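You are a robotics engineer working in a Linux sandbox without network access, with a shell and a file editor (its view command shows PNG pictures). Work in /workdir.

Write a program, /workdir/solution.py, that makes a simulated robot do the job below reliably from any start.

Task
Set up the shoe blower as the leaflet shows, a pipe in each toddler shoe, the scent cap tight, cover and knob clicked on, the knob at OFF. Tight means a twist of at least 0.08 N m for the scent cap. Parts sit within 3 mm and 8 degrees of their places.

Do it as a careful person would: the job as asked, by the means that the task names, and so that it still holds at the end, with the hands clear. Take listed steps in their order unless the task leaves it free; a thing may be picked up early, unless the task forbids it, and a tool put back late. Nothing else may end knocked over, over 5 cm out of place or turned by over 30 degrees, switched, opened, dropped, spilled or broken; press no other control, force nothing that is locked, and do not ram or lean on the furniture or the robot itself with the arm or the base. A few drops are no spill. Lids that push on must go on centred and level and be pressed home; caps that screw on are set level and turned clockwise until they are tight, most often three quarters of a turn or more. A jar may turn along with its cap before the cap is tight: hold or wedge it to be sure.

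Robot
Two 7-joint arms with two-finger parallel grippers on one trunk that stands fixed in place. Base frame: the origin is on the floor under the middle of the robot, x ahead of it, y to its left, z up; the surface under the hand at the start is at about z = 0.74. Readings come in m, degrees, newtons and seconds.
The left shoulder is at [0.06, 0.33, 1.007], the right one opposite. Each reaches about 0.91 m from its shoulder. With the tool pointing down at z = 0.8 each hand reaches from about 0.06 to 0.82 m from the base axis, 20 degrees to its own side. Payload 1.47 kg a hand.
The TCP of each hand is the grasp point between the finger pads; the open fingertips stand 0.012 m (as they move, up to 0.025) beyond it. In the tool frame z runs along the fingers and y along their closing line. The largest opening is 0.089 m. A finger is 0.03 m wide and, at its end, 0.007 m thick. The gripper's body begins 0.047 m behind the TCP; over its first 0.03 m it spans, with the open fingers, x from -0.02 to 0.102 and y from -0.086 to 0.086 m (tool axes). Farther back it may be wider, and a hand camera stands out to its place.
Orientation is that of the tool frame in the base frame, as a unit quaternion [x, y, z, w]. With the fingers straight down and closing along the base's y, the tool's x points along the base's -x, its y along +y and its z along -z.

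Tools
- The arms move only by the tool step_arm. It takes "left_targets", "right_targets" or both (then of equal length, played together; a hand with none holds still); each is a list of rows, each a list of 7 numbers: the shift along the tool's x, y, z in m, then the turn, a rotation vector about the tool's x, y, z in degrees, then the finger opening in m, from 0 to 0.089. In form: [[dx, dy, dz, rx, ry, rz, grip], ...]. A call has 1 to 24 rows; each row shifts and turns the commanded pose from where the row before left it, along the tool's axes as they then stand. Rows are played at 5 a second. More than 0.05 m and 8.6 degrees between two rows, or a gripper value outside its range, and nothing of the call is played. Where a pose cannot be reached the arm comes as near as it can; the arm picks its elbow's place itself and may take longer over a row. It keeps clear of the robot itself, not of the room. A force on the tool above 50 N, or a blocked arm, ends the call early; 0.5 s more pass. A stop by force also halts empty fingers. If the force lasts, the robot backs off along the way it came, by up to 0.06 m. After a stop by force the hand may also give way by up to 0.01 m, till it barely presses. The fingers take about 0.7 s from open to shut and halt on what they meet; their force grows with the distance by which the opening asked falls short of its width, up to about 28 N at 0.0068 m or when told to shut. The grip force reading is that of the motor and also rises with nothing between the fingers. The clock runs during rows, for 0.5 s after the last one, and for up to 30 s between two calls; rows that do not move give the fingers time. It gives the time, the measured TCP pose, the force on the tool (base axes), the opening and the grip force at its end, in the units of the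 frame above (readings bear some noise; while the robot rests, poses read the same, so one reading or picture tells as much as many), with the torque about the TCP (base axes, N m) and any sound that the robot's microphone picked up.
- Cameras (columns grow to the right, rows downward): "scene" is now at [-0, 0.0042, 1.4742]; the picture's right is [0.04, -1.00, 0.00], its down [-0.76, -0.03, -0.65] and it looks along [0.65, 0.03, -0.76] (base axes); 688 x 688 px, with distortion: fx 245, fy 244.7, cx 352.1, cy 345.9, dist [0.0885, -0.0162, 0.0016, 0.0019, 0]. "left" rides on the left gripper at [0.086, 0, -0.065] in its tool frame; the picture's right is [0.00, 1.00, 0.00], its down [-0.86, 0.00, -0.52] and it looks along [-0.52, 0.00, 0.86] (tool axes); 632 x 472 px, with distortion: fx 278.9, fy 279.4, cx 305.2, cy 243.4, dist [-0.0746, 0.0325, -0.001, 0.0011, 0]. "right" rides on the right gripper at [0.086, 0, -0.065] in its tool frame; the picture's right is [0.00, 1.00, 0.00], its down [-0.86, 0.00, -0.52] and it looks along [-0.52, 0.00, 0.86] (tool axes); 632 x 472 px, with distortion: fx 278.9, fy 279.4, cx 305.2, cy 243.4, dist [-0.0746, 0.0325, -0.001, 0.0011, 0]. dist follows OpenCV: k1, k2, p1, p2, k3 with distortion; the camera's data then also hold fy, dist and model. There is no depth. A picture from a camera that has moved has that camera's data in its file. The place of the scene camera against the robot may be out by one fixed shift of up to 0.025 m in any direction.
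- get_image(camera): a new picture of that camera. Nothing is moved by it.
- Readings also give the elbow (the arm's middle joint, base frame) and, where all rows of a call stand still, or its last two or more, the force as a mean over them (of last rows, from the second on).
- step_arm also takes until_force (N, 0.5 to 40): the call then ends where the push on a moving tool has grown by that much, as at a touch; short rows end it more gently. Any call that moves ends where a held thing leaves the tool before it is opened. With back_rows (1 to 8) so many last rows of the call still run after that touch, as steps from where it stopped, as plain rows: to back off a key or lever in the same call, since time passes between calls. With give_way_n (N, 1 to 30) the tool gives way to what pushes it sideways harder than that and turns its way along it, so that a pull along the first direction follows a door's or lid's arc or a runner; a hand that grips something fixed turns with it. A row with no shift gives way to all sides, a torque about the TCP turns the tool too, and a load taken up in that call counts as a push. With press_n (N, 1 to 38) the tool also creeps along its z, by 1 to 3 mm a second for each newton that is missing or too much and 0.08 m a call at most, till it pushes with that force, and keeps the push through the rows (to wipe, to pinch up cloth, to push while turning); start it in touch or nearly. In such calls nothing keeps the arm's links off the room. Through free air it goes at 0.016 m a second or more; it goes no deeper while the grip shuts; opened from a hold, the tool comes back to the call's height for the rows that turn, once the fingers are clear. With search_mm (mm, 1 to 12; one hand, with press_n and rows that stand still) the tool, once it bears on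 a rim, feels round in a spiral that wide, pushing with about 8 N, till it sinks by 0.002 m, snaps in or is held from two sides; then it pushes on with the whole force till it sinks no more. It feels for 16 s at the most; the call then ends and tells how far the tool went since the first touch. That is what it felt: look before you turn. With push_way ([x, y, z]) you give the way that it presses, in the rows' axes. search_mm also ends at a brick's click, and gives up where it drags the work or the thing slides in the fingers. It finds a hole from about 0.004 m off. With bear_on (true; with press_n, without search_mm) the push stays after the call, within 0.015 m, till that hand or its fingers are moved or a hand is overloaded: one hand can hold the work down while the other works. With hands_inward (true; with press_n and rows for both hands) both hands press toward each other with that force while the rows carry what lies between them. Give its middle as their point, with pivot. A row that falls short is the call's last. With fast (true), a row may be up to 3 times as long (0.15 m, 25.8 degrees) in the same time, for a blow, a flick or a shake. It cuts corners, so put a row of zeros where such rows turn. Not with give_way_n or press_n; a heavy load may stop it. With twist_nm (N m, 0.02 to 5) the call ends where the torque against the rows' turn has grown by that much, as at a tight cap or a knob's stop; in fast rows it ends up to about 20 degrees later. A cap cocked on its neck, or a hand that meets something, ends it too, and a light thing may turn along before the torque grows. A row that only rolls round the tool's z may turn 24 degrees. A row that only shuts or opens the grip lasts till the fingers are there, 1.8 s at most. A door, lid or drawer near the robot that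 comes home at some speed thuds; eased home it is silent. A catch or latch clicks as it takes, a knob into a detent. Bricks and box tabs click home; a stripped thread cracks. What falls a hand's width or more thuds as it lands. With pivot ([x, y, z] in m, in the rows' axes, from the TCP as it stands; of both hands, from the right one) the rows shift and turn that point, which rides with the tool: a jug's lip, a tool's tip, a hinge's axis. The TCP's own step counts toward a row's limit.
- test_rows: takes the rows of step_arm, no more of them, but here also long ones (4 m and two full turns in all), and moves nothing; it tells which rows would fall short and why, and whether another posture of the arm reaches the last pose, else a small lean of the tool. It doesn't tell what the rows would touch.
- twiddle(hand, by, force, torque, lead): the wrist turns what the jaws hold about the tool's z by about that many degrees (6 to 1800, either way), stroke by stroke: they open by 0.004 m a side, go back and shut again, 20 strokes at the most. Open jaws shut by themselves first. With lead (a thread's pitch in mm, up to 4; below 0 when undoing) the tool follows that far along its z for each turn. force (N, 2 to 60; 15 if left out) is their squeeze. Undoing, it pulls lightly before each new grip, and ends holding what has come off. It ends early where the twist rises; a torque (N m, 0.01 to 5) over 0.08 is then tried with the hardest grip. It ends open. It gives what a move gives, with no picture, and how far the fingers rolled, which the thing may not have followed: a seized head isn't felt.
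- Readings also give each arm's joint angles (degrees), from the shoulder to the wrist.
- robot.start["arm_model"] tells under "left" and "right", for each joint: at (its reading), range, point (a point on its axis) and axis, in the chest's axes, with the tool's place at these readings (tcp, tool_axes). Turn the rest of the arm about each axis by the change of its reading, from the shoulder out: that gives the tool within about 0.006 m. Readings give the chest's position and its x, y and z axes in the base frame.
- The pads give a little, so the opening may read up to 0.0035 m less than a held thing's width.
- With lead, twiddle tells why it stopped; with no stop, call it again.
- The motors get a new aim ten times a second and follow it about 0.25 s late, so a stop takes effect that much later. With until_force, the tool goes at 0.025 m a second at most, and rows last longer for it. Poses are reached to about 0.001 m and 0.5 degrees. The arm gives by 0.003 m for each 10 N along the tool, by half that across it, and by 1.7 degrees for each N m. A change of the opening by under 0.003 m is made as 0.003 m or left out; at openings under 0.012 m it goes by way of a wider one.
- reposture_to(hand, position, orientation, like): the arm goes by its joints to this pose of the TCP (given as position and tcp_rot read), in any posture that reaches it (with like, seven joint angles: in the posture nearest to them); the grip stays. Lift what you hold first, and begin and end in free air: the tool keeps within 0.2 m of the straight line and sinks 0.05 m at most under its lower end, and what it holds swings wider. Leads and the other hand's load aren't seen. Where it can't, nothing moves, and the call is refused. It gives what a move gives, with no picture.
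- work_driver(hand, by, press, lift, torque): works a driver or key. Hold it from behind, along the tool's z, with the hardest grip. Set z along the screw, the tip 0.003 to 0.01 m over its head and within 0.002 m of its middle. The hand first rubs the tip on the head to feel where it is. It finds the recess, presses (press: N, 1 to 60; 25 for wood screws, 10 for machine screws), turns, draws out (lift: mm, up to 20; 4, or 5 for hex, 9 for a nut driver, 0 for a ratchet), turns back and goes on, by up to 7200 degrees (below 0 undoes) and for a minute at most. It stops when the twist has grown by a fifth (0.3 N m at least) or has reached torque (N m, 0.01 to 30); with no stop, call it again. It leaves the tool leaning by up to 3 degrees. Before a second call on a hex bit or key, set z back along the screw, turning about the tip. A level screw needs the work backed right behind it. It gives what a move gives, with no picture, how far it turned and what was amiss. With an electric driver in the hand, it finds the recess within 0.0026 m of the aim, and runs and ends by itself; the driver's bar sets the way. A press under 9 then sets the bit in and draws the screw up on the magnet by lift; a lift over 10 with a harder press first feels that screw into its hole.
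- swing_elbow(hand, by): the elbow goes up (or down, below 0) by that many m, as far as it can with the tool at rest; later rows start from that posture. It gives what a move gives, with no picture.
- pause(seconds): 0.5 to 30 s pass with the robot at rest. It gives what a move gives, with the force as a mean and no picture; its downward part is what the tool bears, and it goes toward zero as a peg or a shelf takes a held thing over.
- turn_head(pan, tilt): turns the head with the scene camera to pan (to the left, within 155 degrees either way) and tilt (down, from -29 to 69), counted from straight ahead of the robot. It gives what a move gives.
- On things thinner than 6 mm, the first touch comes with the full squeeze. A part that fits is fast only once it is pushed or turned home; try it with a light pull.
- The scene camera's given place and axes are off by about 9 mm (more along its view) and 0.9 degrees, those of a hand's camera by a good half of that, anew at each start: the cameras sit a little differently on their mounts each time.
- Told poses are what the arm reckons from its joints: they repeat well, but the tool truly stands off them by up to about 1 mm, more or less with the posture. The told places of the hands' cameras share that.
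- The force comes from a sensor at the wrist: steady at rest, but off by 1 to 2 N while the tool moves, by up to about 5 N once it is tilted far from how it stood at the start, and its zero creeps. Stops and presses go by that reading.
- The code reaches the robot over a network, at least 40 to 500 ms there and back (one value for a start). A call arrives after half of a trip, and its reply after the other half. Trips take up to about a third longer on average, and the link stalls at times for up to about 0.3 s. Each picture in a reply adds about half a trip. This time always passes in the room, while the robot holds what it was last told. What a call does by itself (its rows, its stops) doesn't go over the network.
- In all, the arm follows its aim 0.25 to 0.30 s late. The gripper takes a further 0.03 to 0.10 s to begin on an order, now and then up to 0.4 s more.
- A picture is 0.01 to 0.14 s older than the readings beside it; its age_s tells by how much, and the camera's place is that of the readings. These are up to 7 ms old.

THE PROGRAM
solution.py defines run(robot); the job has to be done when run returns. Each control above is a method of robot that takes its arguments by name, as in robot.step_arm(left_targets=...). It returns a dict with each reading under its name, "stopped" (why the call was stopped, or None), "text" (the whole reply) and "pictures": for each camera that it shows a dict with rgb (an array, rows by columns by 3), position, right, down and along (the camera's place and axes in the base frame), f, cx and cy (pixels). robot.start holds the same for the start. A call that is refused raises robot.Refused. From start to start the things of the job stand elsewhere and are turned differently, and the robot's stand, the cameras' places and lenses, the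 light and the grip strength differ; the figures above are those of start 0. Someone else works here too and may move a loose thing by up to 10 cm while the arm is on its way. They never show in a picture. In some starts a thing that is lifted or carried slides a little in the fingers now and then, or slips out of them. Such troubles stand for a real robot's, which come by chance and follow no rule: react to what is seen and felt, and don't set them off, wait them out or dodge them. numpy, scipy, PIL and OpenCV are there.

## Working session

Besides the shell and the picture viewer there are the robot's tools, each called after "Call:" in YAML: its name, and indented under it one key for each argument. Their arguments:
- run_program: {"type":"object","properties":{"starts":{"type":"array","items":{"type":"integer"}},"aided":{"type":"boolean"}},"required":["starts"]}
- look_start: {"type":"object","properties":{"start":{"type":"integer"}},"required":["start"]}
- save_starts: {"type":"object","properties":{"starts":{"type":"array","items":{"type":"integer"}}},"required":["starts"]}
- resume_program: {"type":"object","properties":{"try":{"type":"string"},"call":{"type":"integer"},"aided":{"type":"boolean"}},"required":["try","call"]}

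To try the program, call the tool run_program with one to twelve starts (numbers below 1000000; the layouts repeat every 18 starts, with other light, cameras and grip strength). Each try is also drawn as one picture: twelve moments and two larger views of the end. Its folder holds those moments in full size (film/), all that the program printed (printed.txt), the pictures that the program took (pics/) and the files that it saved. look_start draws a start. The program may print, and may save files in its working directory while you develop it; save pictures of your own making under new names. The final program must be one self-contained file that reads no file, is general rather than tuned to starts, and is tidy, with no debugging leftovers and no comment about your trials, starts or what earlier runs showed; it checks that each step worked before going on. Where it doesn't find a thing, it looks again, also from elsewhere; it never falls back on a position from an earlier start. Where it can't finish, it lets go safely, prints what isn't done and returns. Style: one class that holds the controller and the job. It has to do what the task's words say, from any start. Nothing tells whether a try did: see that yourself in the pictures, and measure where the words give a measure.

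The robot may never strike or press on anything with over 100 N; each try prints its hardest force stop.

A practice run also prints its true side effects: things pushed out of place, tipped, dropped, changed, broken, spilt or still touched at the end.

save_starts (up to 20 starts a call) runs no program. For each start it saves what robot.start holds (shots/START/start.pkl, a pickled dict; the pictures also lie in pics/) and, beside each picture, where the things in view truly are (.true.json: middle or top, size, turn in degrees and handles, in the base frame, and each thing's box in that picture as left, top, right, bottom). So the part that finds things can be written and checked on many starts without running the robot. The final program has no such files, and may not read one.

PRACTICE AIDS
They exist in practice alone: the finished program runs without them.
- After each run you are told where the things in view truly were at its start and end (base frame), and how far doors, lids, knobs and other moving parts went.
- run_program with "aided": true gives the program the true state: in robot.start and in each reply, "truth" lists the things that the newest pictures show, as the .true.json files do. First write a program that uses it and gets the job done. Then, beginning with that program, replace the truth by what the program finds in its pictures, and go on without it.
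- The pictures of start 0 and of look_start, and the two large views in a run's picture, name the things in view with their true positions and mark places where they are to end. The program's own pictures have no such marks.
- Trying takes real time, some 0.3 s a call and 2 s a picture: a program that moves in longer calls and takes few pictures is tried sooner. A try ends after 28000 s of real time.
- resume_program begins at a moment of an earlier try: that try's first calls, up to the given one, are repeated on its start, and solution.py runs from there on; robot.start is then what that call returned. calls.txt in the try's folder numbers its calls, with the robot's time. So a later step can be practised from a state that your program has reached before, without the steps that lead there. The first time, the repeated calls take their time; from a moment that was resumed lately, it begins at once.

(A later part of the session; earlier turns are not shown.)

View /workdir/runs/002_start1/pics/000_scene.png

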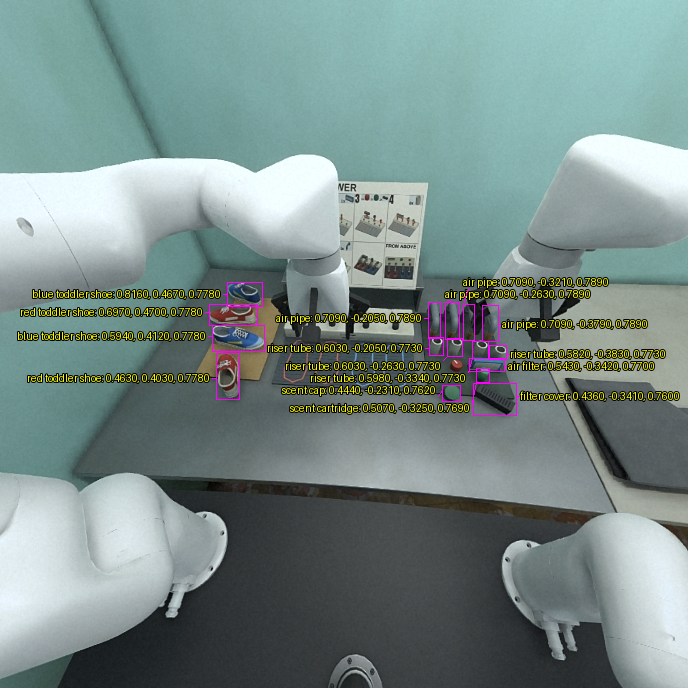

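```bash
cd /workdir; python3 -c "
import json,pickle
for s in range(18):
    seen={}
    for n in ['scene','left','right']:
        d=json.load(open(f'shots/{s}/pics/000_{n}.true.json'))
        for t in d['things']:
            seen[(t['name'],tuple(t['centre']))]=t
    st=pickle.load(open(f'shots/{s}/start.pkl','rb'))
    print('== start',s, st['left_position'], st['right_position'], st['chest position'], st['chest axes'][0])
    for k in sorted(seen):
        t=seen[k]
        extra={a:b for a,b in t.items() if a not in ('name','centre','size','yaw','tilt','foot_top_z','box')}
        print('  %-18s'%t['name'],t['centre'],'yaw',t['yaw'],'tilt',t['tilt'],t['foot_top_z'],t['size'] if s<3 or 'shoe' in t['name'] and 0 else '',extra or '')
" | head -330
```

```text
== start 0 [0.3834, 0.0793, 1.0933] [0.401, -0.2319, 1.0654] [-0.0001, -0.0, 1.0071] [1.0, 0.0004, 0.0]
  air filter         [0.593, -0.342, 0.77] yaw -90.0 tilt 0 [0.748, 0.793] [0.08, 0.014, 0.045] 
  air pipe           [0.722, -0.451, 0.756] yaw 90.0 tilt 88 [0.738, 0.774] [0.028, 0.11, 0.082] 
  air pipe           [0.759, -0.321, 0.789] yaw -90.0 tilt 0 [0.748, 0.829] [0.028, 0.11, 0.082] 
  air pipe           [0.759, -0.263, 0.789] yaw -90.0 tilt 0 [0.748, 0.829] [0.028, 0.11, 0.082] 
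  air pipe           [0.759, -0.205, 0.789] yaw -90.0 tilt 0 [0.748, 0.829] [0.028, 0.11, 0.082] 
  blue toddler shoe  [0.634, 0.418, 0.778] yaw -85.0 tilt 0 [0.748, 0.808] [0.156, 0.058, 0.06] 
  blue toddler shoe  [0.828, 0.419, 0.778] yaw -79.0 tilt 0 [0.748, 0.808] [0.156, 0.058, 0.06] 
  filter cover       [0.53, -0.342, 0.762] yaw -90.0 tilt 0 [0.748, 0.777] [0.094, 0.028, 0.029] 
  red toddler shoe   [0.546, 0.399, 0.778] yaw -78.0 tilt 0 [0.748, 0.808] [0.156, 0.058, 0.06] 
  red toddler shoe   [0.724, 0.423, 0.778] yaw -84.0 tilt 0 [0.748, 0.808] [0.156, 0.058, 0.06] 
  riser tube         [0.653, -0.379, 0.773] yaw -90.0 tilt 0 [0.748, 0.798] [0.03, 0.03, 0.05] 
  riser tube         [0.653, -0.321, 0.773] yaw -90.0 tilt 0 [0.748, 0.798] [0.03, 0.03, 0.05] 
  riser tube         [0.653, -0.263, 0.773] yaw -90.0 tilt 0 [0.748, 0.798] [0.03, 0.03, 0.05] 
  riser tube         [0.653, -0.205, 0.773] yaw -90.0 tilt 0 [0.748, 0.798] [0.03, 0.03, 0.05] 
  scent cap          [0.488, -0.173, 0.759] yaw -176.0 tilt 13 [0.738, 0.78] [0.04, 0.04, 0.03] 
  scent cartridge    [0.59, -0.205, 0.769] yaw -90.0 tilt 0 [0.748, 0.79] [0.024, 0.024, 0.042] 
== start 1 [0.3801, 0.0934, 1.0609] [0.3963, -0.2402, 1.0759] [-0.0002, -0.0001, 1.0069] [1.0, 0.0004, 0.0]
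  air filter         [0.543, -0.342, 0.77] yaw -90.0 tilt 0 [0.748, 0.793] [0.08, 0.014, 0.045] 
  air pipe           [0.709, -0.379, 0.789] yaw -90.0 tilt 0 [0.748, 0.829] [0.028, 0.11, 0.082] 
  air pipe           [0.709, -0.321, 0.789] yaw -90.0 tilt 0 [0.748, 0.829] [0.028, 0.11, 0.082] 
  air pipe           [0.709, -0.263, 0.789] yaw -90.0 tilt 0 [0.748, 0.829] [0.028, 0.11, 0.082] 
  air pipe           [0.709, -0.205, 0.789] yaw -90.0 tilt 0 [0.748, 0.829] [0.028, 0.11, 0.082] 
  blue toddler shoe  [0.594, 0.412, 0.778] yaw -94.0 tilt 0 [0.748, 0.808] [0.156, 0.058, 0.06] 
  blue toddler shoe  [0.816, 0.467, 0.778] yaw 59.0 tilt 0 [0.748, 0.808] [0.156, 0.058, 0.06] 
  filter cover       [0.436, -0.341, 0.76] yaw 58.0 tilt 9 [0.74, 0.781] [0.094, 0.028, 0.029] 
  red toddler shoe   [0.463, 0.403, 0.778] yaw 27.0 tilt 0 [0.748, 0.808] [0.156, 0.058, 0.06] 
  red toddler shoe   [0.697, 0.47, 0.778] yaw 89.0 tilt 0 [0.748, 0.808] [0.156, 0.058, 0.06] 
  riser tube         [0.582, -0.383, 0.773] yaw 172.0 tilt 0 [0.748, 0.798] [0.03, 0.03, 0.05] 
  riser tube         [0.598, -0.334, 0.773] yaw -160.0 tilt 0 [0.748, 0.798] [0.03, 0.03, 0.05] 
  riser tube         [0.603, -0.263, 0.773] yaw -90.0 tilt 0 [0.748, 0.798] [0.03, 0.03, 0.05] 
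  riser tube         [0.603, -0.205, 0.773] yaw -90.0 tilt 0 [0.748, 0.798] [0.03, 0.03, 0.05] 
  scent cap          [0.444, -0.231, 0.762] yaw -153.0 tilt 23 [0.737, 0.786] [0.04, 0.04, 0.03] 
  scent cartridge    [0.507, -0.325, 0.769] yaw -98.0 tilt 0 [0.748, 0.79] [0.024, 0.024, 0.042] 
== start 2 [0.4549, 0.0853, 1.0478] [0.4011, -0.2306, 1.0469] [0.0, 0.0001, 1.007] [1.0, 0.0004, 0.0]
  air filter         [0.543, -0.342, 0.77] yaw -90.0 tilt 0 [0.748, 0.793] [0.08, 0.014, 0.045] 
  air pipe           [0.666, -0.464, 0.753] yaw -85.0 tilt 91 [0.736, 0.769] [0.028, 0.11, 0.082] 
  air pipe           [0.709, -0.321, 0.789] yaw -90.0 tilt 0 [0.748, 0.829] [0.028, 0.11, 0.082] 
  air pipe           [0.709, -0.263, 0.789] yaw -90.0 tilt 0 [0.748, 0.829] [0.028, 0.11, 0.082] 
  air pipe           [0.709, -0.205, 0.789] yaw -90.0 tilt 0 [0.748, 0.829] [0.028, 0.11, 0.082] 
  blue toddler shoe  [0.585, 0.41, 0.778] yaw -93.0 tilt 0 [0.748, 0.808] [0.156, 0.058, 0.06] 
  blue toddler shoe  [0.796, 0.415, 0.778] yaw 88.0 tilt 0 [0.748, 0.808] [0.156, 0.058, 0.06] 
  filter cover       [0.318, -0.359, 0.754] yaw 34.0 tilt 0 [0.74, 0.769] [0.094, 0.028, 0.029] 
  red toddler shoe   [0.445, 0.408, 0.778] yaw 2.0 tilt 6 [0.74, 0.815] [0.156, 0.058, 0.06] 
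  red toddler shoe   [0.664, 0.418, 0.778] yaw 89.0 tilt 0 [0.748, 0.808] [0.156, 0.058, 0.06] 
  riser tube         [0.581, -0.184, 0.773] yaw -171.0 tilt 0 [0.748, 0.798] [0.03, 0.03, 0.05] 
  riser tube         [0.603, -0.379, 0.773] yaw -90.0 tilt 0 [0.748, 0.798] [0.03, 0.03, 0.05] 
  riser tube         [0.603, -0.321, 0.773] yaw -90.0 tilt 0 [0.748, 0.798] [0.03, 0.03, 0.05] 
  riser tube         [0.603, -0.263, 0.773] yaw -90.0 tilt 0 [0.748, 0.798] [0.03, 0.03, 0.05] 
  scent cap          [0.46, -0.27, 0.763] yaw 180.0 tilt 0 [0.748, 0.778] [0.04, 0.04, 0.03] 
  scent cartridge    [0.522, -0.176, 0.769] yaw -122.0 tilt 0 [0.748, 0.79] [0.024, 0.024, 0.042] 
== start 3 [0.4218, 0.1909, 1.0792] [0.4328, -0.1646, 1.0387] [-0.0001, -0.0001, 1.0067] [1.0, 0.0004, 0.0]
  air filter         [0.543, -0.242, 0.77] yaw -90.0 tilt 0 [0.748, 0.793]  
  air pipe           [0.709, -0.279, 0.789] yaw -90.0 tilt 0 [0.748, 0.829]  
  air pipe           [0.709, -0.221, 0.789] yaw -90.0 tilt 0 [0.748, 0.829]  
  air pipe           [0.709, -0.163, 0.789] yaw -90.0 tilt 0 [0.748, 0.829]  
  air pipe           [0.709, -0.105, 0.789] yaw -90.0 tilt 0 [0.748, 0.829]  
  blue toddler shoe  [0.595, 0.525, 0.778] yaw -87.0 tilt 0 [0.748, 0.808]  
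  blue toddler shoe  [0.823, 0.587, 0.777] yaw -55.0 tilt 11 [0.735, 0.819]  
  filter cover       [0.423, -0.232, 0.754] yaw 92.0 tilt 90 [0.74, 0.768]  
  red toddler shoe   [0.457, 0.513, 0.778] yaw -36.0 tilt 7 [0.738, 0.817]  
  red toddler shoe   [0.686, 0.527, 0.778] yaw -86.0 tilt 0 [0.748, 0.808]  
  riser tube         [0.603, -0.279, 0.773] yaw -90.0 tilt 0 [0.748, 0.798]  
  riser tube         [0.603, -0.221, 0.773] yaw -90.0 tilt 0 [0.748, 0.798]  
  riser tube         [0.603, -0.163, 0.773] yaw -90.0 tilt 0 [0.748, 0.798]  
  riser tube         [0.603, -0.105, 0.773] yaw -90.0 tilt 0 [0.748, 0.798]  
  scent cap          [0.438, -0.141, 0.76] yaw 125.0 tilt 17 [0.738, 0.783]  
  scent cartridge    [0.521, -0.055, 0.756] yaw 5.0 tilt 80 [0.736, 0.775]  
== start 4 [0.4758, 0.2427, 1.008] [0.41, -0.2147, 1.0411] [-0.0002, 0.0002, 1.0071] [1.0, 0.0004, 0.0]
  air filter         [0.543, -0.242, 0.77] yaw -90.0 tilt 0 [0.748, 0.793]  
  air pipe           [0.709, -0.279, 0.789] yaw -90.0 tilt 0 [0.748, 0.829]  
  air pipe           [0.709, -0.221, 0.789] yaw -90.0 tilt 0 [0.748, 0.829]  
  air pipe           [0.709, -0.163, 0.789] yaw -90.0 tilt 0 [0.748, 0.829]  
  air pipe           [0.709, -0.105, 0.789] yaw -90.0 tilt 0 [0.748, 0.829]  
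  blue toddler shoe  [0.593, 0.51, 0.778] yaw -94.0 tilt 0 [0.748, 0.808]  
  blue toddler shoe  [0.775, 0.597, 0.778] yaw 98.0 tilt 0 [0.748, 0.808]  
  filter cover       [0.399, -0.227, 0.754] yaw 3.0 tilt 0 [0.74, 0.769]  
  red toddler shoe   [0.503, 0.504, 0.778] yaw -87.0 tilt 0 [0.748, 0.808]  
  red toddler shoe   [0.683, 0.501, 0.778] yaw -93.0 tilt 0 [0.748, 0.808]  
  riser tube         [0.603, -0.279, 0.773] yaw -90.0 tilt 0 [0.748, 0.798]  
  riser tube         [0.603, -0.221, 0.773] yaw -90.0 tilt 0 [0.748, 0.798]  
  riser tube         [0.603, -0.163, 0.773] yaw -90.0 tilt 0 [0.748, 0.798]  
  riser tube         [0.603, -0.105, 0.773] yaw -90.0 tilt 0 [0.748, 0.798]  
  scent cap          [0.483, -0.121, 0.763] yaw 162.0 tilt 0 [0.748, 0.778]  
  scent cartridge    [0.54, -0.105, 0.769] yaw -90.0 tilt 0 [0.748, 0.79]  
== start 5 [0.443, 0.1362, 1.0412] [0.3901, -0.2509, 1.1016] [0.0, -0.0001, 1.0071] [1.0, 0.0004, 0.0]
  air filter         [0.543, -0.292, 0.77] yaw -90.0 tilt 0 [0.748, 0.793]  
  air pipe           [0.709, -0.329, 0.789] yaw -90.0 tilt 0 [0.748, 0.829]  
  air pipe           [0.709, -0.271, 0.789] yaw -90.0 tilt 0 [0.748, 0.829]  
  air pipe           [0.709, -0.213, 0.789] yaw -90.0 tilt 0 [0.748, 0.829]  
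  air pipe           [0.709, -0.155, 0.789] yaw -90.0 tilt 0 [0.748, 0.829]  
  blue toddler shoe  [0.563, 0.458, 0.778] yaw -87.0 tilt 0 [0.748, 0.808]  
  blue toddler shoe  [0.742, 0.477, 0.778] yaw -79.0 tilt 0 [0.748, 0.808]  
  filter cover       [0.285, -0.228, 0.754] yaw -150.0 tilt 0 [0.74, 0.769]  
  red toddler shoe   [0.474, 0.441, 0.778] yaw -80.0 tilt 0 [0.748, 0.808]  
  red toddler shoe   [0.637, 0.544, 0.778] yaw 100.0 tilt 0 [0.748, 0.808]  
  riser tube         [0.603, -0.329, 0.773] yaw -90.0 tilt 0 [0.748, 0.798]  
  riser tube         [0.603, -0.271, 0.773] yaw -90.0 tilt 0 [0.748, 0.798]  
  riser tube         [0.603, -0.213, 0.773] yaw -90.0 tilt 0 [0.748, 0.798]  
  riser tube         [0.603, -0.155, 0.773] yaw -90.0 tilt 0 [0.748, 0.798]  
  scent cap          [0.439, -0.202, 0.76] yaw -51.0 tilt 17 [0.738, 0.783]  
  scent cartridge    [0.54, -0.155, 0.769] yaw -90.0 tilt 0 [0.748, 0.79]  
== start 6 [0.3735, 0.1179, 1.081] [0.4251, -0.2829, 1.0734] [0.0001, -0.0001, 1.007] [1.0, 0.0004, 0.0]
  air filter         [0.511, -0.306, 0.77] yaw 97.0 tilt 0 [0.748, 0.793]  
  air pipe           [0.709, -0.329, 0.789] yaw -90.0 tilt 0 [0.748, 0.829]  
  air pipe           [0.709, -0.271, 0.789] yaw -90.0 tilt 0 [0.748, 0.829]  
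  air pipe           [0.709, -0.213, 0.789] yaw -90.0 tilt 0 [0.748, 0.829]  
  air pipe           [0.709, -0.155, 0.789] yaw -90.0 tilt 0 [0.748, 0.829]  
  blue toddler shoe  [0.569, 0.468, 0.778] yaw -89.0 tilt 0 [0.748, 0.808]  
  blue toddler shoe  [0.763, 0.537, 0.778] yaw 95.0 tilt 0 [0.748, 0.808]  
  filter cover       [0.395, -0.276, 0.754] yaw 84.0 tilt 0 [0.74, 0.769]  
  red toddler shoe   [0.445, 0.471, 0.778] yaw 122.0 tilt 0 [0.748, 0.808]  
  red toddler shoe   [0.659, 0.466, 0.778] yaw -88.0 tilt 0 [0.748, 0.808]  
  riser tube         [0.603, -0.329, 0.773] yaw -90.0 tilt 0 [0.748, 0.798]  
  riser tube         [0.603, -0.271, 0.773] yaw -90.0 tilt 0 [0.748, 0.798]  
  riser tube         [0.603, -0.213, 0.773] yaw -90.0 tilt 0 [0.748, 0.798]  
  riser tube         [0.603, -0.155, 0.773] yaw -90.0 tilt 0 [0.748, 0.798]  
  scent cap          [0.48, -0.19, 0.763] yaw 90.0 tilt 0 [0.748, 0.778]  
  scent cartridge    [0.556, -0.159, 0.769] yaw -152.0 tilt 0 [0.748, 0.79]  
== start 7 [0.446, 0.1227, 1.0154] [0.412, -0.212, 1.0414] [0.0001, 0.0001, 1.0068] [1.0, 0.0004, 0.0]
  air filter         [0.543, -0.292, 0.77] yaw -90.0 tilt 0 [0.748, 0.793]  
  air pipe           [0.709, -0.271, 0.789] yaw -90.0 tilt 0 [0.748, 0.829]  
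  air pipe           [0.709, -0.213, 0.789] yaw -90.0 tilt 0 [0.748, 0.829]  
  air pipe           [0.762, -0.327, 0.771] yaw 107.0 tilt 15 [0.718, 0.824]  
  air pipe           [0.769, -0.134, 0.771] yaw 94.0 tilt 13 [0.718, 0.824]  
  blue toddler shoe  [0.585, 0.46, 0.778] yaw -93.0 tilt 0 [0.748, 0.808]  
  blue toddler shoe  [0.79, 0.422, 0.778] yaw -129.0 tilt 0 [0.748, 0.808]  
  filter cover       [0.48, -0.292, 0.762] yaw -90.0 tilt 0 [0.748, 0.777]  
  red toddler shoe   [0.464, 0.428, 0.778] yaw -85.0 tilt 0 [0.748, 0.808]  
  red toddler shoe   [0.672, 0.495, 0.778] yaw -93.0 tilt 0 [0.748, 0.808]  
  riser tube         [0.584, -0.318, 0.773] yaw -166.0 tilt 0 [0.748, 0.798]  
  riser tube         [0.593, -0.155, 0.773] yaw 127.0 tilt 0 [0.748, 0.798]  
  riser tube         [0.603, -0.271, 0.773] yaw -90.0 tilt 0 [0.748, 0.798]  
  riser tube         [0.603, -0.213, 0.773] yaw -90.0 tilt 0 [0.748, 0.798]  
  scent cap          [0.441, -0.196, 0.761] yaw -58.0 tilt 20 [0.737, 0.784]  
  scent cartridge    [0.51, -0.105, 0.755] yaw -128.0 tilt 78 [0.738, 0.773]  
== start 8 [0.4306, 0.1702, 1.0701] [0.4278, -0.2437, 1.0307] [0.0001, -0.0002, 1.0071] [1.0, 0.0004, 0.0]
  air filter         [0.593, -0.292, 0.77] yaw -90.0 tilt 0 [0.748, 0.793]  
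  air pipe           [0.759, -0.329, 0.789] yaw -90.0 tilt 0 [0.748, 0.829]  
  air pipe           [0.759, -0.271, 0.789] yaw -90.0 tilt 0 [0.748, 0.829]  
  air pipe           [0.759, -0.213, 0.789] yaw -90.0 tilt 0 [0.748, 0.829]  
  air pipe           [0.759, -0.155, 0.789] yaw -90.0 tilt 0 [0.748, 0.829]  
  blue toddler shoe  [0.644, 0.451, 0.778] yaw -91.0 tilt 0 [0.748, 0.808]  
  blue toddler shoe  [0.852, 0.503, 0.778] yaw 46.0 tilt 0 [0.748, 0.808]  
  filter cover       [0.53, -0.292, 0.762] yaw -90.0 tilt 0 [0.748, 0.777]  
  red toddler shoe   [0.554, 0.44, 0.778] yaw -84.0 tilt 0 [0.748, 0.808]  
  red toddler shoe   [0.734, 0.445, 0.778] yaw -90.0 tilt 0 [0.748, 0.808]  
  riser tube         [0.653, -0.329, 0.773] yaw -90.0 tilt 0 [0.748, 0.798]  
  riser tube         [0.653, -0.271, 0.773] yaw -90.0 tilt 0 [0.748, 0.798]  
  riser tube         [0.653, -0.213, 0.773] yaw -90.0 tilt 0 [0.748, 0.798]  
  riser tube         [0.653, -0.155, 0.773] yaw -90.0 tilt 0 [0.748, 0.798]  
  scent cap          [0.531, -0.137, 0.763] yaw 156.0 tilt 0 [0.748, 0.778]  
  scent cartridge    [0.59, -0.155, 0.769] yaw -90.0 tilt 0 [0.748, 0.79]  
== start 9 [0.3808, 0.0946, 1.0787] [0.3839, -0.2586, 1.0716] [-0.0, 0.0, 1.0072] [1.0, 0.0004, 0.0]
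  air filter         [0.543, -0.342, 0.77] yaw -90.0 tilt 0 [0.748, 0.793]  
  air pipe           [0.709, -0.379, 0.789] yaw -90.0 tilt 0 [0.748, 0.829]  
  air pipe           [0.709, -0.321, 0.789] yaw -90.0 tilt 0 [0.748, 0.829]  
  air pipe           [0.709, -0.263, 0.789] yaw -90.0 tilt 0 [0.748, 0.829]  
  air pipe           [0.709, -0.205, 0.789] yaw -90.0 tilt 0 [0.748, 0.829]  
  blue toddler shoe  [0.585, 0.41, 0.778] yaw -93.0 tilt 0 [0.748, 0.808]  
  blue toddler shoe  [0.8, 0.489, 0.778] yaw 89.0 tilt 0 [0.748, 0.808]  
  filter cover       [0.438, -0.361, 0.761] yaw -43.0 tilt 8 [0.74, 0.782]  
  red toddler shoe   [0.495, 0.402, 0.778] yaw -86.0 tilt 0 [0.748, 0.808]  
  red toddler shoe   [0.697, 0.505, 0.778] yaw -81.0 tilt 6 [0.74, 0.816]  
  riser tube         [0.603, -0.379, 0.773] yaw -90.0 tilt 0 [0.748, 0.798]  
  riser tube         [0.603, -0.321, 0.773] yaw -90.0 tilt 0 [0.748, 0.798]  
  riser tube         [0.603, -0.263, 0.773] yaw -90.0 tilt 0 [0.748, 0.798]  
  riser tube         [0.603, -0.205, 0.773] yaw -90.0 tilt 0 [0.748, 0.798]  
  scent cap          [0.44, -0.242, 0.761] yaw -89.0 tilt 19 [0.74, 0.781]  
  scent cartridge    [0.523, -0.153, 0.756] yaw 178.0 tilt 78 [0.738, 0.774]  
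== start 10 [0.434, 0.1598, 1.068] [0.419, -0.1972, 1.0257] [-0.0001, -0.0001, 1.007] [1.0, 0.0004, 0.0]
  air filter         [0.543, -0.242, 0.77] yaw -90.0 tilt 0 [0.748, 0.793]  
  air pipe           [0.709, -0.279, 0.789] yaw -90.0 tilt 0 [0.748, 0.829]  
  air pipe           [0.709, -0.221, 0.789] yaw -90.0 tilt 0 [0.748, 0.829]  
  air pipe           [0.709, -0.163, 0.789] yaw -90.0 tilt 0 [0.748, 0.829]  
  air pipe           [0.709, -0.105, 0.789] yaw -90.0 tilt 0 [0.748, 0.829]  
  blue toddler shoe  [0.585, 0.51, 0.778] yaw -93.0 tilt 0 [0.748, 0.808]  
  blue toddler shoe  [0.805, 0.585, 0.778] yaw -158.0 tilt 0 [0.748, 0.808]  
  filter cover       [0.467, -0.261, 0.762] yaw 52.0 tilt 0 [0.748, 0.777]  
  red toddler shoe   [0.495, 0.502, 0.778] yaw -86.0 tilt 0 [0.748, 0.808]  
  red toddler shoe   [0.675, 0.502, 0.778] yaw -92.0 tilt 0 [0.748, 0.808]  
  riser tube         [0.603, -0.279, 0.773] yaw -90.0 tilt 0 [0.748, 0.798]  
  riser tube         [0.603, -0.221, 0.773] yaw -90.0 tilt 0 [0.748, 0.798]  
  riser tube         [0.603, -0.163, 0.773] yaw -90.0 tilt 0 [0.748, 0.798]  
  riser tube         [0.603, -0.105, 0.773] yaw -90.0 tilt 0 [0.748, 0.798]  
  scent cap          [0.48, -0.14, 0.763] yaw 90.0 tilt 0 [0.748, 0.778]  
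  scent cartridge    [0.556, -0.055, 0.755] yaw -22.0 tilt 78 [0.735, 0.775]  
== start 11 [0.3868, 0.061, 1.0741] [0.4059, -0.2228, 1.0655] [0.0001, -0.0002, 1.0069] [1.0, 0.0004, 0.0]
  air filter         [0.593, -0.342, 0.77] yaw -90.0 tilt 0 [0.748, 0.793]  
  air pipe           [0.759, -0.321, 0.789] yaw -90.0 tilt 0 [0.748, 0.829]  
  air pipe           [0.759, -0.263, 0.789] yaw -90.0 tilt 0 [0.748, 0.829]  
  air pipe           [0.759, -0.205, 0.789] yaw -90.0 tilt 0 [0.748, 0.829]  
  air pipe           [0.804, -0.394, 0.767] yaw 130.0 tilt 22 [0.709, 0.824]  
  blue toddler shoe  [0.641, 0.431, 0.778] yaw -91.0 tilt 0 [0.748, 0.808]  
  blue toddler shoe  [0.821, 0.436, 0.778] yaw -83.0 tilt 0 [0.748, 0.808]  
  filter cover       [0.53, -0.342, 0.762] yaw -90.0 tilt 0 [0.748, 0.777]  
  red toddler shoe   [0.519, 0.386, 0.778] yaw 134.0 tilt 0 [0.748, 0.808]  
  red toddler shoe   [0.731, 0.426, 0.778] yaw -90.0 tilt 0 [0.748, 0.808]  
  riser tube         [0.653, -0.379, 0.773] yaw -90.0 tilt 0 [0.748, 0.798]  
  riser tube         [0.653, -0.33, 0.773] yaw 107.0 tilt 0 [0.748, 0.798]  
  riser tube         [0.653, -0.263, 0.773] yaw -90.0 tilt 0 [0.748, 0.798]  
  riser tube         [0.653, -0.205, 0.773] yaw -90.0 tilt 0 [0.748, 0.798]  
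  scent cap          [0.483, -0.221, 0.759] yaw 122.0 tilt 14 [0.738, 0.78]  
  scent cartridge    [0.57, -0.178, 0.769] yaw 18.0 tilt 0 [0.748, 0.79]  
== start 12 [0.4446, 0.129, 1.0609] [0.514, -0.3224, 1.0349] [0.0001, -0.0001, 1.007] [1.0, 0.0, 0.0]
  air filter         [0.518, -0.373, 0.77] yaw -90.0 tilt 0 [0.748, 0.793]  
  air pipe           [0.709, -0.379, 0.789] yaw -90.0 tilt 0 [0.748, 0.829]  
  air pipe           [0.709, -0.321, 0.789] yaw -90.0 tilt 0 [0.748, 0.829]  
  air pipe           [0.709, -0.205, 0.789] yaw -89.0 tilt 0 [0.748, 0.829]  
  air pipe           [0.768, -0.243, 0.769] yaw -73.0 tilt 37 [0.71, 0.827]  
  blue toddler shoe  [0.59, 0.417, 0.778] yaw -91.0 tilt 0 [0.748, 0.808]  
  blue toddler shoe  [0.821, 0.454, 0.777] yaw 169.0 tilt 6 [0.739, 0.815]  
  filter cover       [0.48, -0.342, 0.762] yaw -90.0 tilt 0 [0.748, 0.777]  
  red toddler shoe   [0.463, 0.42, 0.778] yaw -144.0 tilt 0 [0.748, 0.808]  
  red toddler shoe   [0.673, 0.498, 0.778] yaw 95.0 tilt 0 [0.748, 0.808]  
  riser tube         [0.57, -0.323, 0.773] yaw -158.0 tilt 0 [0.748, 0.798]  
  riser tube         [0.597, -0.186, 0.773] yaw -167.0 tilt 0 [0.748, 0.798]  
  riser tube         [0.603, -0.379, 0.773] yaw -90.0 tilt 0 [0.748, 0.798]  
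  riser tube         [0.603, -0.263, 0.773] yaw -90.0 tilt 0 [0.748, 0.798]  
  scent cap          [0.457, -0.214, 0.763] yaw -143.0 tilt 0 [0.748, 0.778]  
  scent cartridge    [0.54, -0.205, 0.769] yaw -90.0 tilt 0 [0.748, 0.79]  
== start 13 [0.4353, 0.1569, 1.0012] [0.3908, -0.2478, 1.0724] [-0.0, 0.0002, 1.0069] [1.0, 0.0004, 0.0]
  air filter         [0.543, -0.292, 0.77] yaw -90.0 tilt 0 [0.748, 0.793]  
  air pipe           [0.668, -0.354, 0.757] yaw 68.0 tilt 84 [0.733, 0.781]  
  air pipe           [0.709, -0.271, 0.789] yaw -90.0 tilt 0 [0.748, 0.829]  
  air pipe           [0.709, -0.213, 0.789] yaw -90.0 tilt 0 [0.748, 0.829]  
  air pipe           [0.742, -0.116, 0.77] yaw -59.0 tilt 29 [0.709, 0.831]  
  blue toddler shoe  [0.576, 0.48, 0.778] yaw -94.0 tilt 0 [0.748, 0.808]  
  blue toddler shoe  [0.8, 0.484, 0.778] yaw 8.0 tilt 0 [0.748, 0.808]  
  filter cover       [0.36, -0.284, 0.754] yaw -19.0 tilt 0 [0.74, 0.769]  
  red toddler shoe   [0.447, 0.455, 0.778] yaw -106.0 tilt 0 [0.748, 0.808]  
  red toddler shoe   [0.665, 0.47, 0.778] yaw -93.0 tilt 0 [0.748, 0.808]  
  riser tube         [0.603, -0.329, 0.773] yaw -90.0 tilt 0 [0.748, 0.798]  
  riser tube         [0.603, -0.271, 0.773] yaw -90.0 tilt 0 [0.748, 0.798]  
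  riser tube         [0.603, -0.213, 0.773] yaw -90.0 tilt 0 [0.748, 0.798]  
  riser tube         [0.603, -0.155, 0.773] yaw -90.0 tilt 0 [0.748, 0.798]  
  scent cap          [0.451, -0.18, 0.763] yaw 64.0 tilt 0 [0.748, 0.778]  
  scent cartridge    [0.517, -0.156, 0.769] yaw -167.0 tilt 0 [0.748, 0.79]  
== start 14 [0.4481, 0.1131, 1.0565] [0.371, -0.2762, 1.0902] [0.0, -0.0001, 1.0069] [1.0, 0.0004, 0.0]
  air filter         [0.543, -0.342, 0.77] yaw -90.0 tilt 0 [0.748, 0.793]  
  air pipe           [0.709, -0.321, 0.789] yaw -90.0 tilt 0 [0.748, 0.829]  
  air pipe           [0.709, -0.263, 0.789] yaw -90.0 tilt 0 [0.748, 0.829]  
  air pipe           [0.709, -0.205, 0.789] yaw -90.0 tilt 0 [0.748, 0.829]  
  air pipe           [0.776, -0.405, 0.753] yaw 77.0 tilt 91 [0.736, 0.769]  
  blue toddler shoe  [0.585, 0.41, 0.778] yaw -93.0 tilt 0 [0.748, 0.808]  
  blue toddler shoe  [0.798, 0.422, 0.778] yaw -3.0 tilt 0 [0.748, 0.808]  
  filter cover       [0.352, -0.35, 0.754] yaw -140.0 tilt 0 [0.74, 0.769]  
  red toddler shoe   [0.458, 0.414, 0.778] yaw 10.0 tilt 0 [0.748, 0.808]  
  red toddler shoe   [0.675, 0.402, 0.778] yaw -92.0 tilt 0 [0.748, 0.808]  
  riser tube         [0.603, -0.379, 0.773] yaw -90.0 tilt 0 [0.748, 0.798]  
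  riser tube         [0.603, -0.321, 0.773] yaw -90.0 tilt 0 [0.748, 0.798]  
  riser tube         [0.603, -0.263, 0.773] yaw -90.0 tilt 0 [0.748, 0.798]  
  riser tube         [0.603, -0.205, 0.773] yaw -90.0 tilt 0 [0.748, 0.798]  
  scent cap          [0.455, -0.204, 0.763] yaw 82.0 tilt 0 [0.748, 0.778]  
  scent cartridge    [0.514, -0.153, 0.756] yaw 128.0 tilt 78 [0.738, 0.773]  
== start 15 [0.4498, 0.109, 0.9924] [0.3816, -0.2615, 1.101] [0.0, -0.0002, 1.007] [1.0, 0.0004, 0.0]
  air filter         [0.563, -0.362, 0.77] yaw -90.0 tilt 0 [0.748, 0.793]  
  air pipe           [0.709, -0.321, 0.789] yaw -90.0 tilt 0 [0.748, 0.829]  
  air pipe           [0.709, -0.263, 0.789] yaw -90.0 tilt 0 [0.748, 0.829]  
  air pipe           [0.709, -0.205, 0.789] yaw -90.0 tilt 0 [0.748, 0.829]  
  air pipe           [0.747, -0.453, 0.754] yaw 37.0 tilt 95 [0.735, 0.772]  
  blue toddler shoe  [0.585, 0.41, 0.778] yaw -93.0 tilt 0 [0.748, 0.808]  
  blue toddler shoe  [0.799, 0.475, 0.778] yaw -145.0 tilt 0 [0.748, 0.808]  
  filter cover       [0.44, -0.321, 0.761] yaw 115.0 tilt 11 [0.74, 0.781]  
  red toddler shoe   [0.495, 0.402, 0.778] yaw -86.0 tilt 0 [0.748, 0.808]  
  red toddler shoe   [0.675, 0.402, 0.778] yaw -92.0 tilt 0 [0.748, 0.808]  
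  riser tube         [0.509, -0.384, 0.773] yaw 76.0 tilt 0 [0.748, 0.798]  
  riser tube         [0.603, -0.321, 0.773] yaw -90.0 tilt 0 [0.748, 0.798]  
  riser tube         [0.603, -0.263, 0.773] yaw -90.0 tilt 0 [0.748, 0.798]  
  riser tube         [0.603, -0.205, 0.773] yaw -90.0 tilt 0 [0.748, 0.798]  
  scent cap          [0.483, -0.222, 0.763] yaw -156.0 tilt 0 [0.748, 0.778]  
  scent cartridge    [0.54, -0.205, 0.769] yaw -90.0 tilt 0 [0.748, 0.79]  
== start 16 [0.3873, 0.0582, 1.0551] [0.3848, -0.2569, 1.064] [-0.0001, 0.0001, 1.0071] [1.0, 0.0004, 0.0]
  air filter         [0.543, -0.342, 0.77] yaw -90.0 tilt 0 [0.748, 0.793]  
  air pipe           [0.709, -0.379, 0.789] yaw -90.0 tilt 0 [0.748, 0.829]  
  air pipe           [0.709, -0.321, 0.789] yaw -90.0 tilt 0 [0.748, 0.829]  
  air pipe           [0.709, -0.263, 0.789] yaw -90.0 tilt 0 [0.748, 0.829]  
  air pipe           [0.709, -0.205, 0.789] yaw -90.0 tilt 0 [0.748, 0.829]  
  blue toddler shoe  [0.592, 0.419, 0.778] yaw -92.0 tilt 0 [0.748, 0.808]  
  blue toddler shoe  [0.798, 0.417, 0.778] yaw 77.0 tilt 0 [0.748, 0.808]  
  filter cover       [0.48, -0.342, 0.762] yaw -90.0 tilt 0 [0.748, 0.777]  
  red toddler shoe   [0.502, 0.409, 0.778] yaw -85.0 tilt 0 [0.748, 0.808]  
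  red toddler shoe   [0.682, 0.412, 0.778] yaw -91.0 tilt 0 [0.748, 0.808]  
  riser tube         [0.595, -0.326, 0.773] yaw -30.0 tilt 0 [0.748, 0.798]  
  riser tube         [0.603, -0.379, 0.773] yaw -90.0 tilt 0 [0.748, 0.798]  
  riser tube         [0.603, -0.263, 0.773] yaw -90.0 tilt 0 [0.748, 0.798]  
  riser tube         [0.603, -0.205, 0.773] yaw -90.0 tilt 0 [0.748, 0.798]  
  scent cap          [0.473, -0.211, 0.763] yaw -73.0 tilt 0 [0.748, 0.778]  
  scent cartridge    [0.539, -0.186, 0.769] yaw -67.0 tilt 0 [0.748, 0.79]  
== start 17 [0.4437, 0.1321, 1.0248] [0.4849, -0.2949, 1.002] [0.0, 0.0, 1.0071] [1.0, 0.0004, 0.0]
  air filter         [0.543, -0.342, 0.77] yaw -90.0 tilt 0 [0.748, 0.793]  
  air pipe           [0.709, -0.379, 0.789] yaw -90.0 tilt 0 [0.748, 0.829]  
  air pipe           [0.709, -0.321, 0.789] yaw -90.0 tilt 0 [0.748, 0.829]  
  air pipe           [0.709, -0.263, 0.789] yaw -90.0 tilt 0 [0.748, 0.829]  
  air pipe           [0.709, -0.205, 0.789] yaw -90.0 tilt 0 [0.748, 0.829]  
  blue toddler shoe  [0.582, 0.42, 0.778] yaw -95.0 tilt 0 [0.748, 0.808]  
  blue toddler shoe  [0.813, 0.473, 0.778] yaw 132.0 tilt 8 [0.738, 0.818]  
  filter cover       [0.273, -0.302, 0.754] yaw -102.0 tilt 0 [0.74, 0.769]  
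  red toddler shoe   [0.45, 0.401, 0.778] yaw -114.0 tilt 0 [0.748, 0.808]  
  red toddler shoe   [0.672, 0.408, 0.778] yaw -94.0 tilt 0 [0.748, 0.808]  
  riser tube         [0.603, -0.379, 0.773] yaw -90.0 tilt 0 [0.748, 0.798]  
  riser tube         [0.603, -0.321, 0.773] yaw -90.0 tilt 0 [0.748, 0.798]  
  riser tube         [0.603, -0.263, 0.773] yaw -90.0 tilt 0 [0.748, 0.798]  
  riser tube         [0.603, -0.205, 0.773] yaw -90.0 tilt 0 [0.748, 0.798]  
  scent cap          [0.442, -0.251, 0.761] yaw 82.0 tilt 20 [0.739, 0.783]  
  scent cartridge    [0.514, -0.184, 0.769] yaw 40.0 tilt 0 [0.748, 0.79]  
```

```bash
cd /workdir; mkdir -p v; python3 -c "
from PIL import Image
ims=[Image.open(f'shots/{s}/pics/000_scene.png').crop((160,150,560,450)) for s in range(18)]
W=Image.new('RGB',(400*4,300*5))
for i,im in enumerate(ims): W.paste(im,((i%4)*400,(i//4)*300))
W.save('v/all_scene.png')
"
```

```text
(no output)
```

View /workdir/v/all_scene.png

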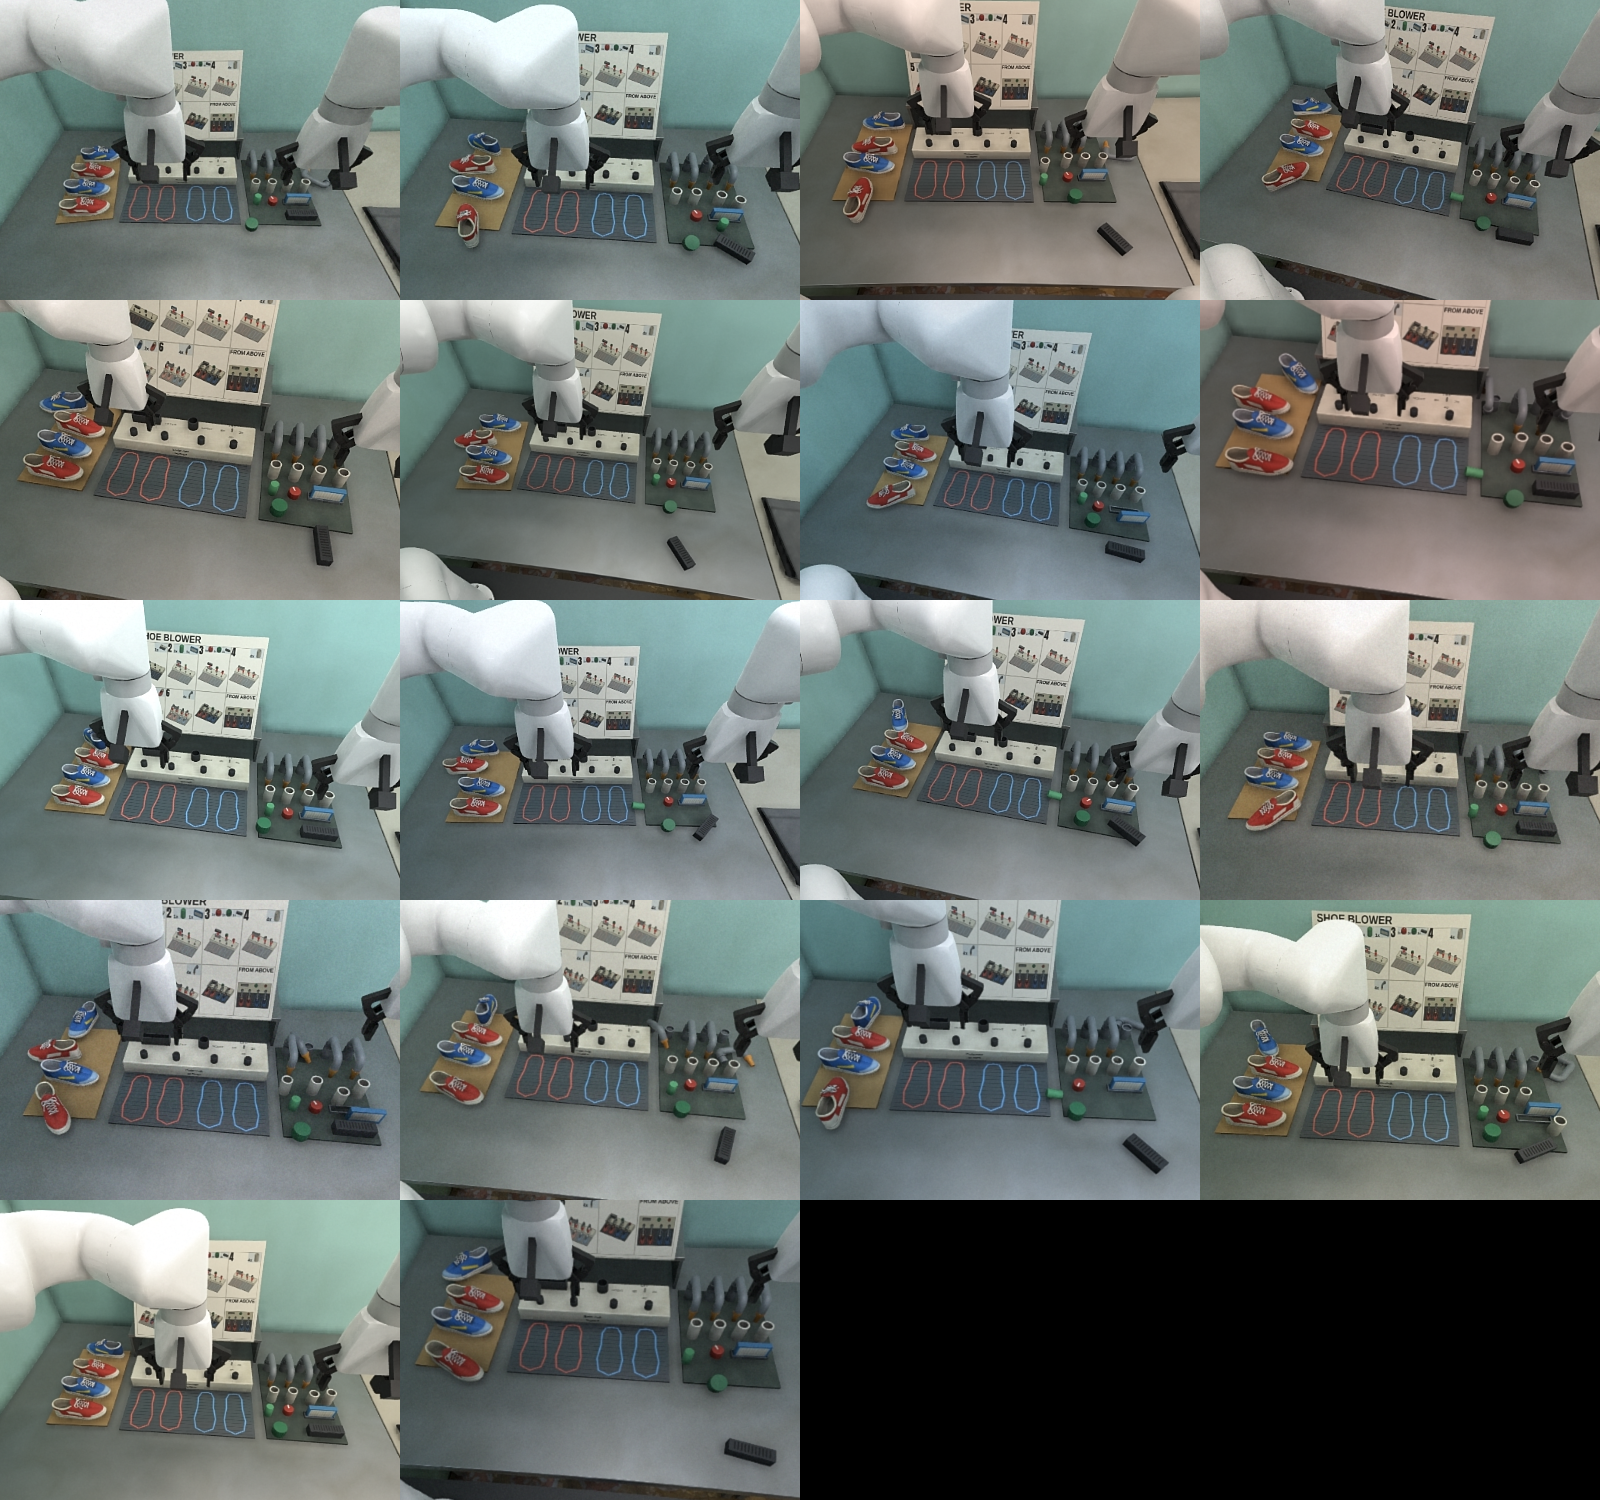

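```bash
mkdir -p /workdir/dev && cd /workdir && cat > dev/base.py <<'EOF'
import os, sys, pickle, time
import numpy as np, cv2
from scipy.spatial.transform import Rotation as Rot
DOWN = np.diag([-1.0, 1.0, -1.0])
def rx(a): return Rot.from_euler('x', a, degrees=True).as_matrix()
def ry(a): return Rot.from_euler('y', a, degrees=True).as_matrix()
def rz(a): return Rot.from_euler('z', a, degrees=True).as_matrix()
def tool(yaw=0, pitch=0, roll=0):
    return rz(yaw) @ ry(-pitch) @ rx(roll) @ DOWN
class X:
    def __init__(s, robot):
        s.r = robot; s.last = robot.start; s.n = 0
        s.grip = {h: min(0.089, s.last[h + '_gripper_width'] + 0.0001) for h in ('left', 'right')}
    def pose(s, h):
        return np.array(s.last[h + '_position'], float), Rot.from_quat(s.last[h + '_tcp_rot']).as_matrix()
    def rows(s, h, p1, R1, step=0.045, turn=8.0, g=None):
        p0, R0 = s.pose(h)
        w = Rot.from_matrix(R0.T @ R1).as_rotvec()
        n = max(1, int(np.ceil(max(np.linalg.norm(p1 - p0) / step, np.degrees(np.linalg.norm(w)) / turn))))
        out = []; R = R0
        for i in range(n):
            out.append([*map(float, R.T @ (p1 - p0) / n), *map(float, np.degrees(w / n)), float(s.grip[h] if g is None else g)])
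            R = R @ Rot.from_rotvec(w / n).as_matrix()
        return out
    def go(s, h, p, R=None, g=None, step=0.045, turn=8.0, **kw):
        if R is None: R = s.pose(h)[1]
        if g is not None: s.grip[h] = g
        rows = s.rows(h, np.array(p, float), R, step, turn)
        while rows:
            s.last = s.r.step_arm(**{h + '_targets': rows[:24]}, **kw); rows = rows[24:]
            if s.last['stopped']: print('STOP', s.last['stopped']); break
        q, Q = s.pose(h)
        print(h, 'to', np.round(p, 4), 'err', np.round((q - p) * 1000, 1), round(np.degrees(Rot.from_matrix(Q.T @ R).magnitude()), 2), 'F', s.last[h + '_wrist_force'], 'w', s.last[h + '_gripper_width'], 'j', s.last[h + '_joint angles'])
        return s.last
    def shot(s, cam, name):
        r = s.r.get_image(camera=cam)
        pic = dict(r['pictures'][cam]); pic['truth'] = r.get('truth')
        for k in ('left_position', 'left_tcp_rot', 'right_position', 'right_tcp_rot', 'left_gripper_width', 'right_gripper_width'): pic[k] = s.last[k]
        pickle.dump(pic, open(f'{name}.pkl', 'wb'))
        cv2.imwrite(f'{name}.png', pic['rgb'][:, :, ::-1])
        return pic
    def look(s, h, target, dist, yaw=0, elev=59, name=None):
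        R = tool(yaw, 59 - elev)
        along = R @ np.array([-0.52, 0, 0.86]); along /= np.linalg.norm(along)
        p = np.array(target) - dist * along - R @ np.array([0.086, 0, -0.065])
        s.go(h, p, R)
        if name: return s.shot(h, name)
EOF
cat > dev/e1.py <<'EOF'
def run(robot):
    x = X(robot)
    print(os.getcwd(), os.listdir('.'), os.path.exists('/workdir/dev/base.py'), sys.version)
    t=time.time()
    r = x.go('left', [0.40, 0.10, 1.05], tool())
    print(r.keys(), r['text'], list(r['pictures']), time.time()-t)
    x.look('left', [0.86, 0.08, 0.95], 0.30, 0, 15, 'leaf0')
    print(time.time()-t)
    x.look('left', [0.86, 0.14, 1.0], 0.20, 0, 15, 'leaf1')
    x.look('left', [0.86, 0.02, 1.0], 0.20, 0, 15, 'leaf2')
    x.look('left', [0.86, 0.02, 0.88], 0.20, 0, 25, 'leaf3')
    x.look('left', [0.86, 0.14, 0.88], 0.20, 0, 25, 'leaf4')
    x.look('left', [0.72, 0.08, 0.78], 0.25, 0, 59, 'base0')
    x.look('left', [0.72, 0.08, 0.78], 0.25, 0, 85, 'base1')
    x.go('left', [0.45, 0.45, 1.05], tool())
    x.shot('scene', 'scene1')
    x.look('right', [0.62, -0.29, 0.76], 0.27, 0, 59, 'tray0')
    x.look('right', [0.62, -0.29, 0.76], 0.27, 0, 88, 'tray1')
    print(time.time()-t)
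EOF
cat dev/base.py dev/e1.py > solution.py
```

```text
(no output)
```

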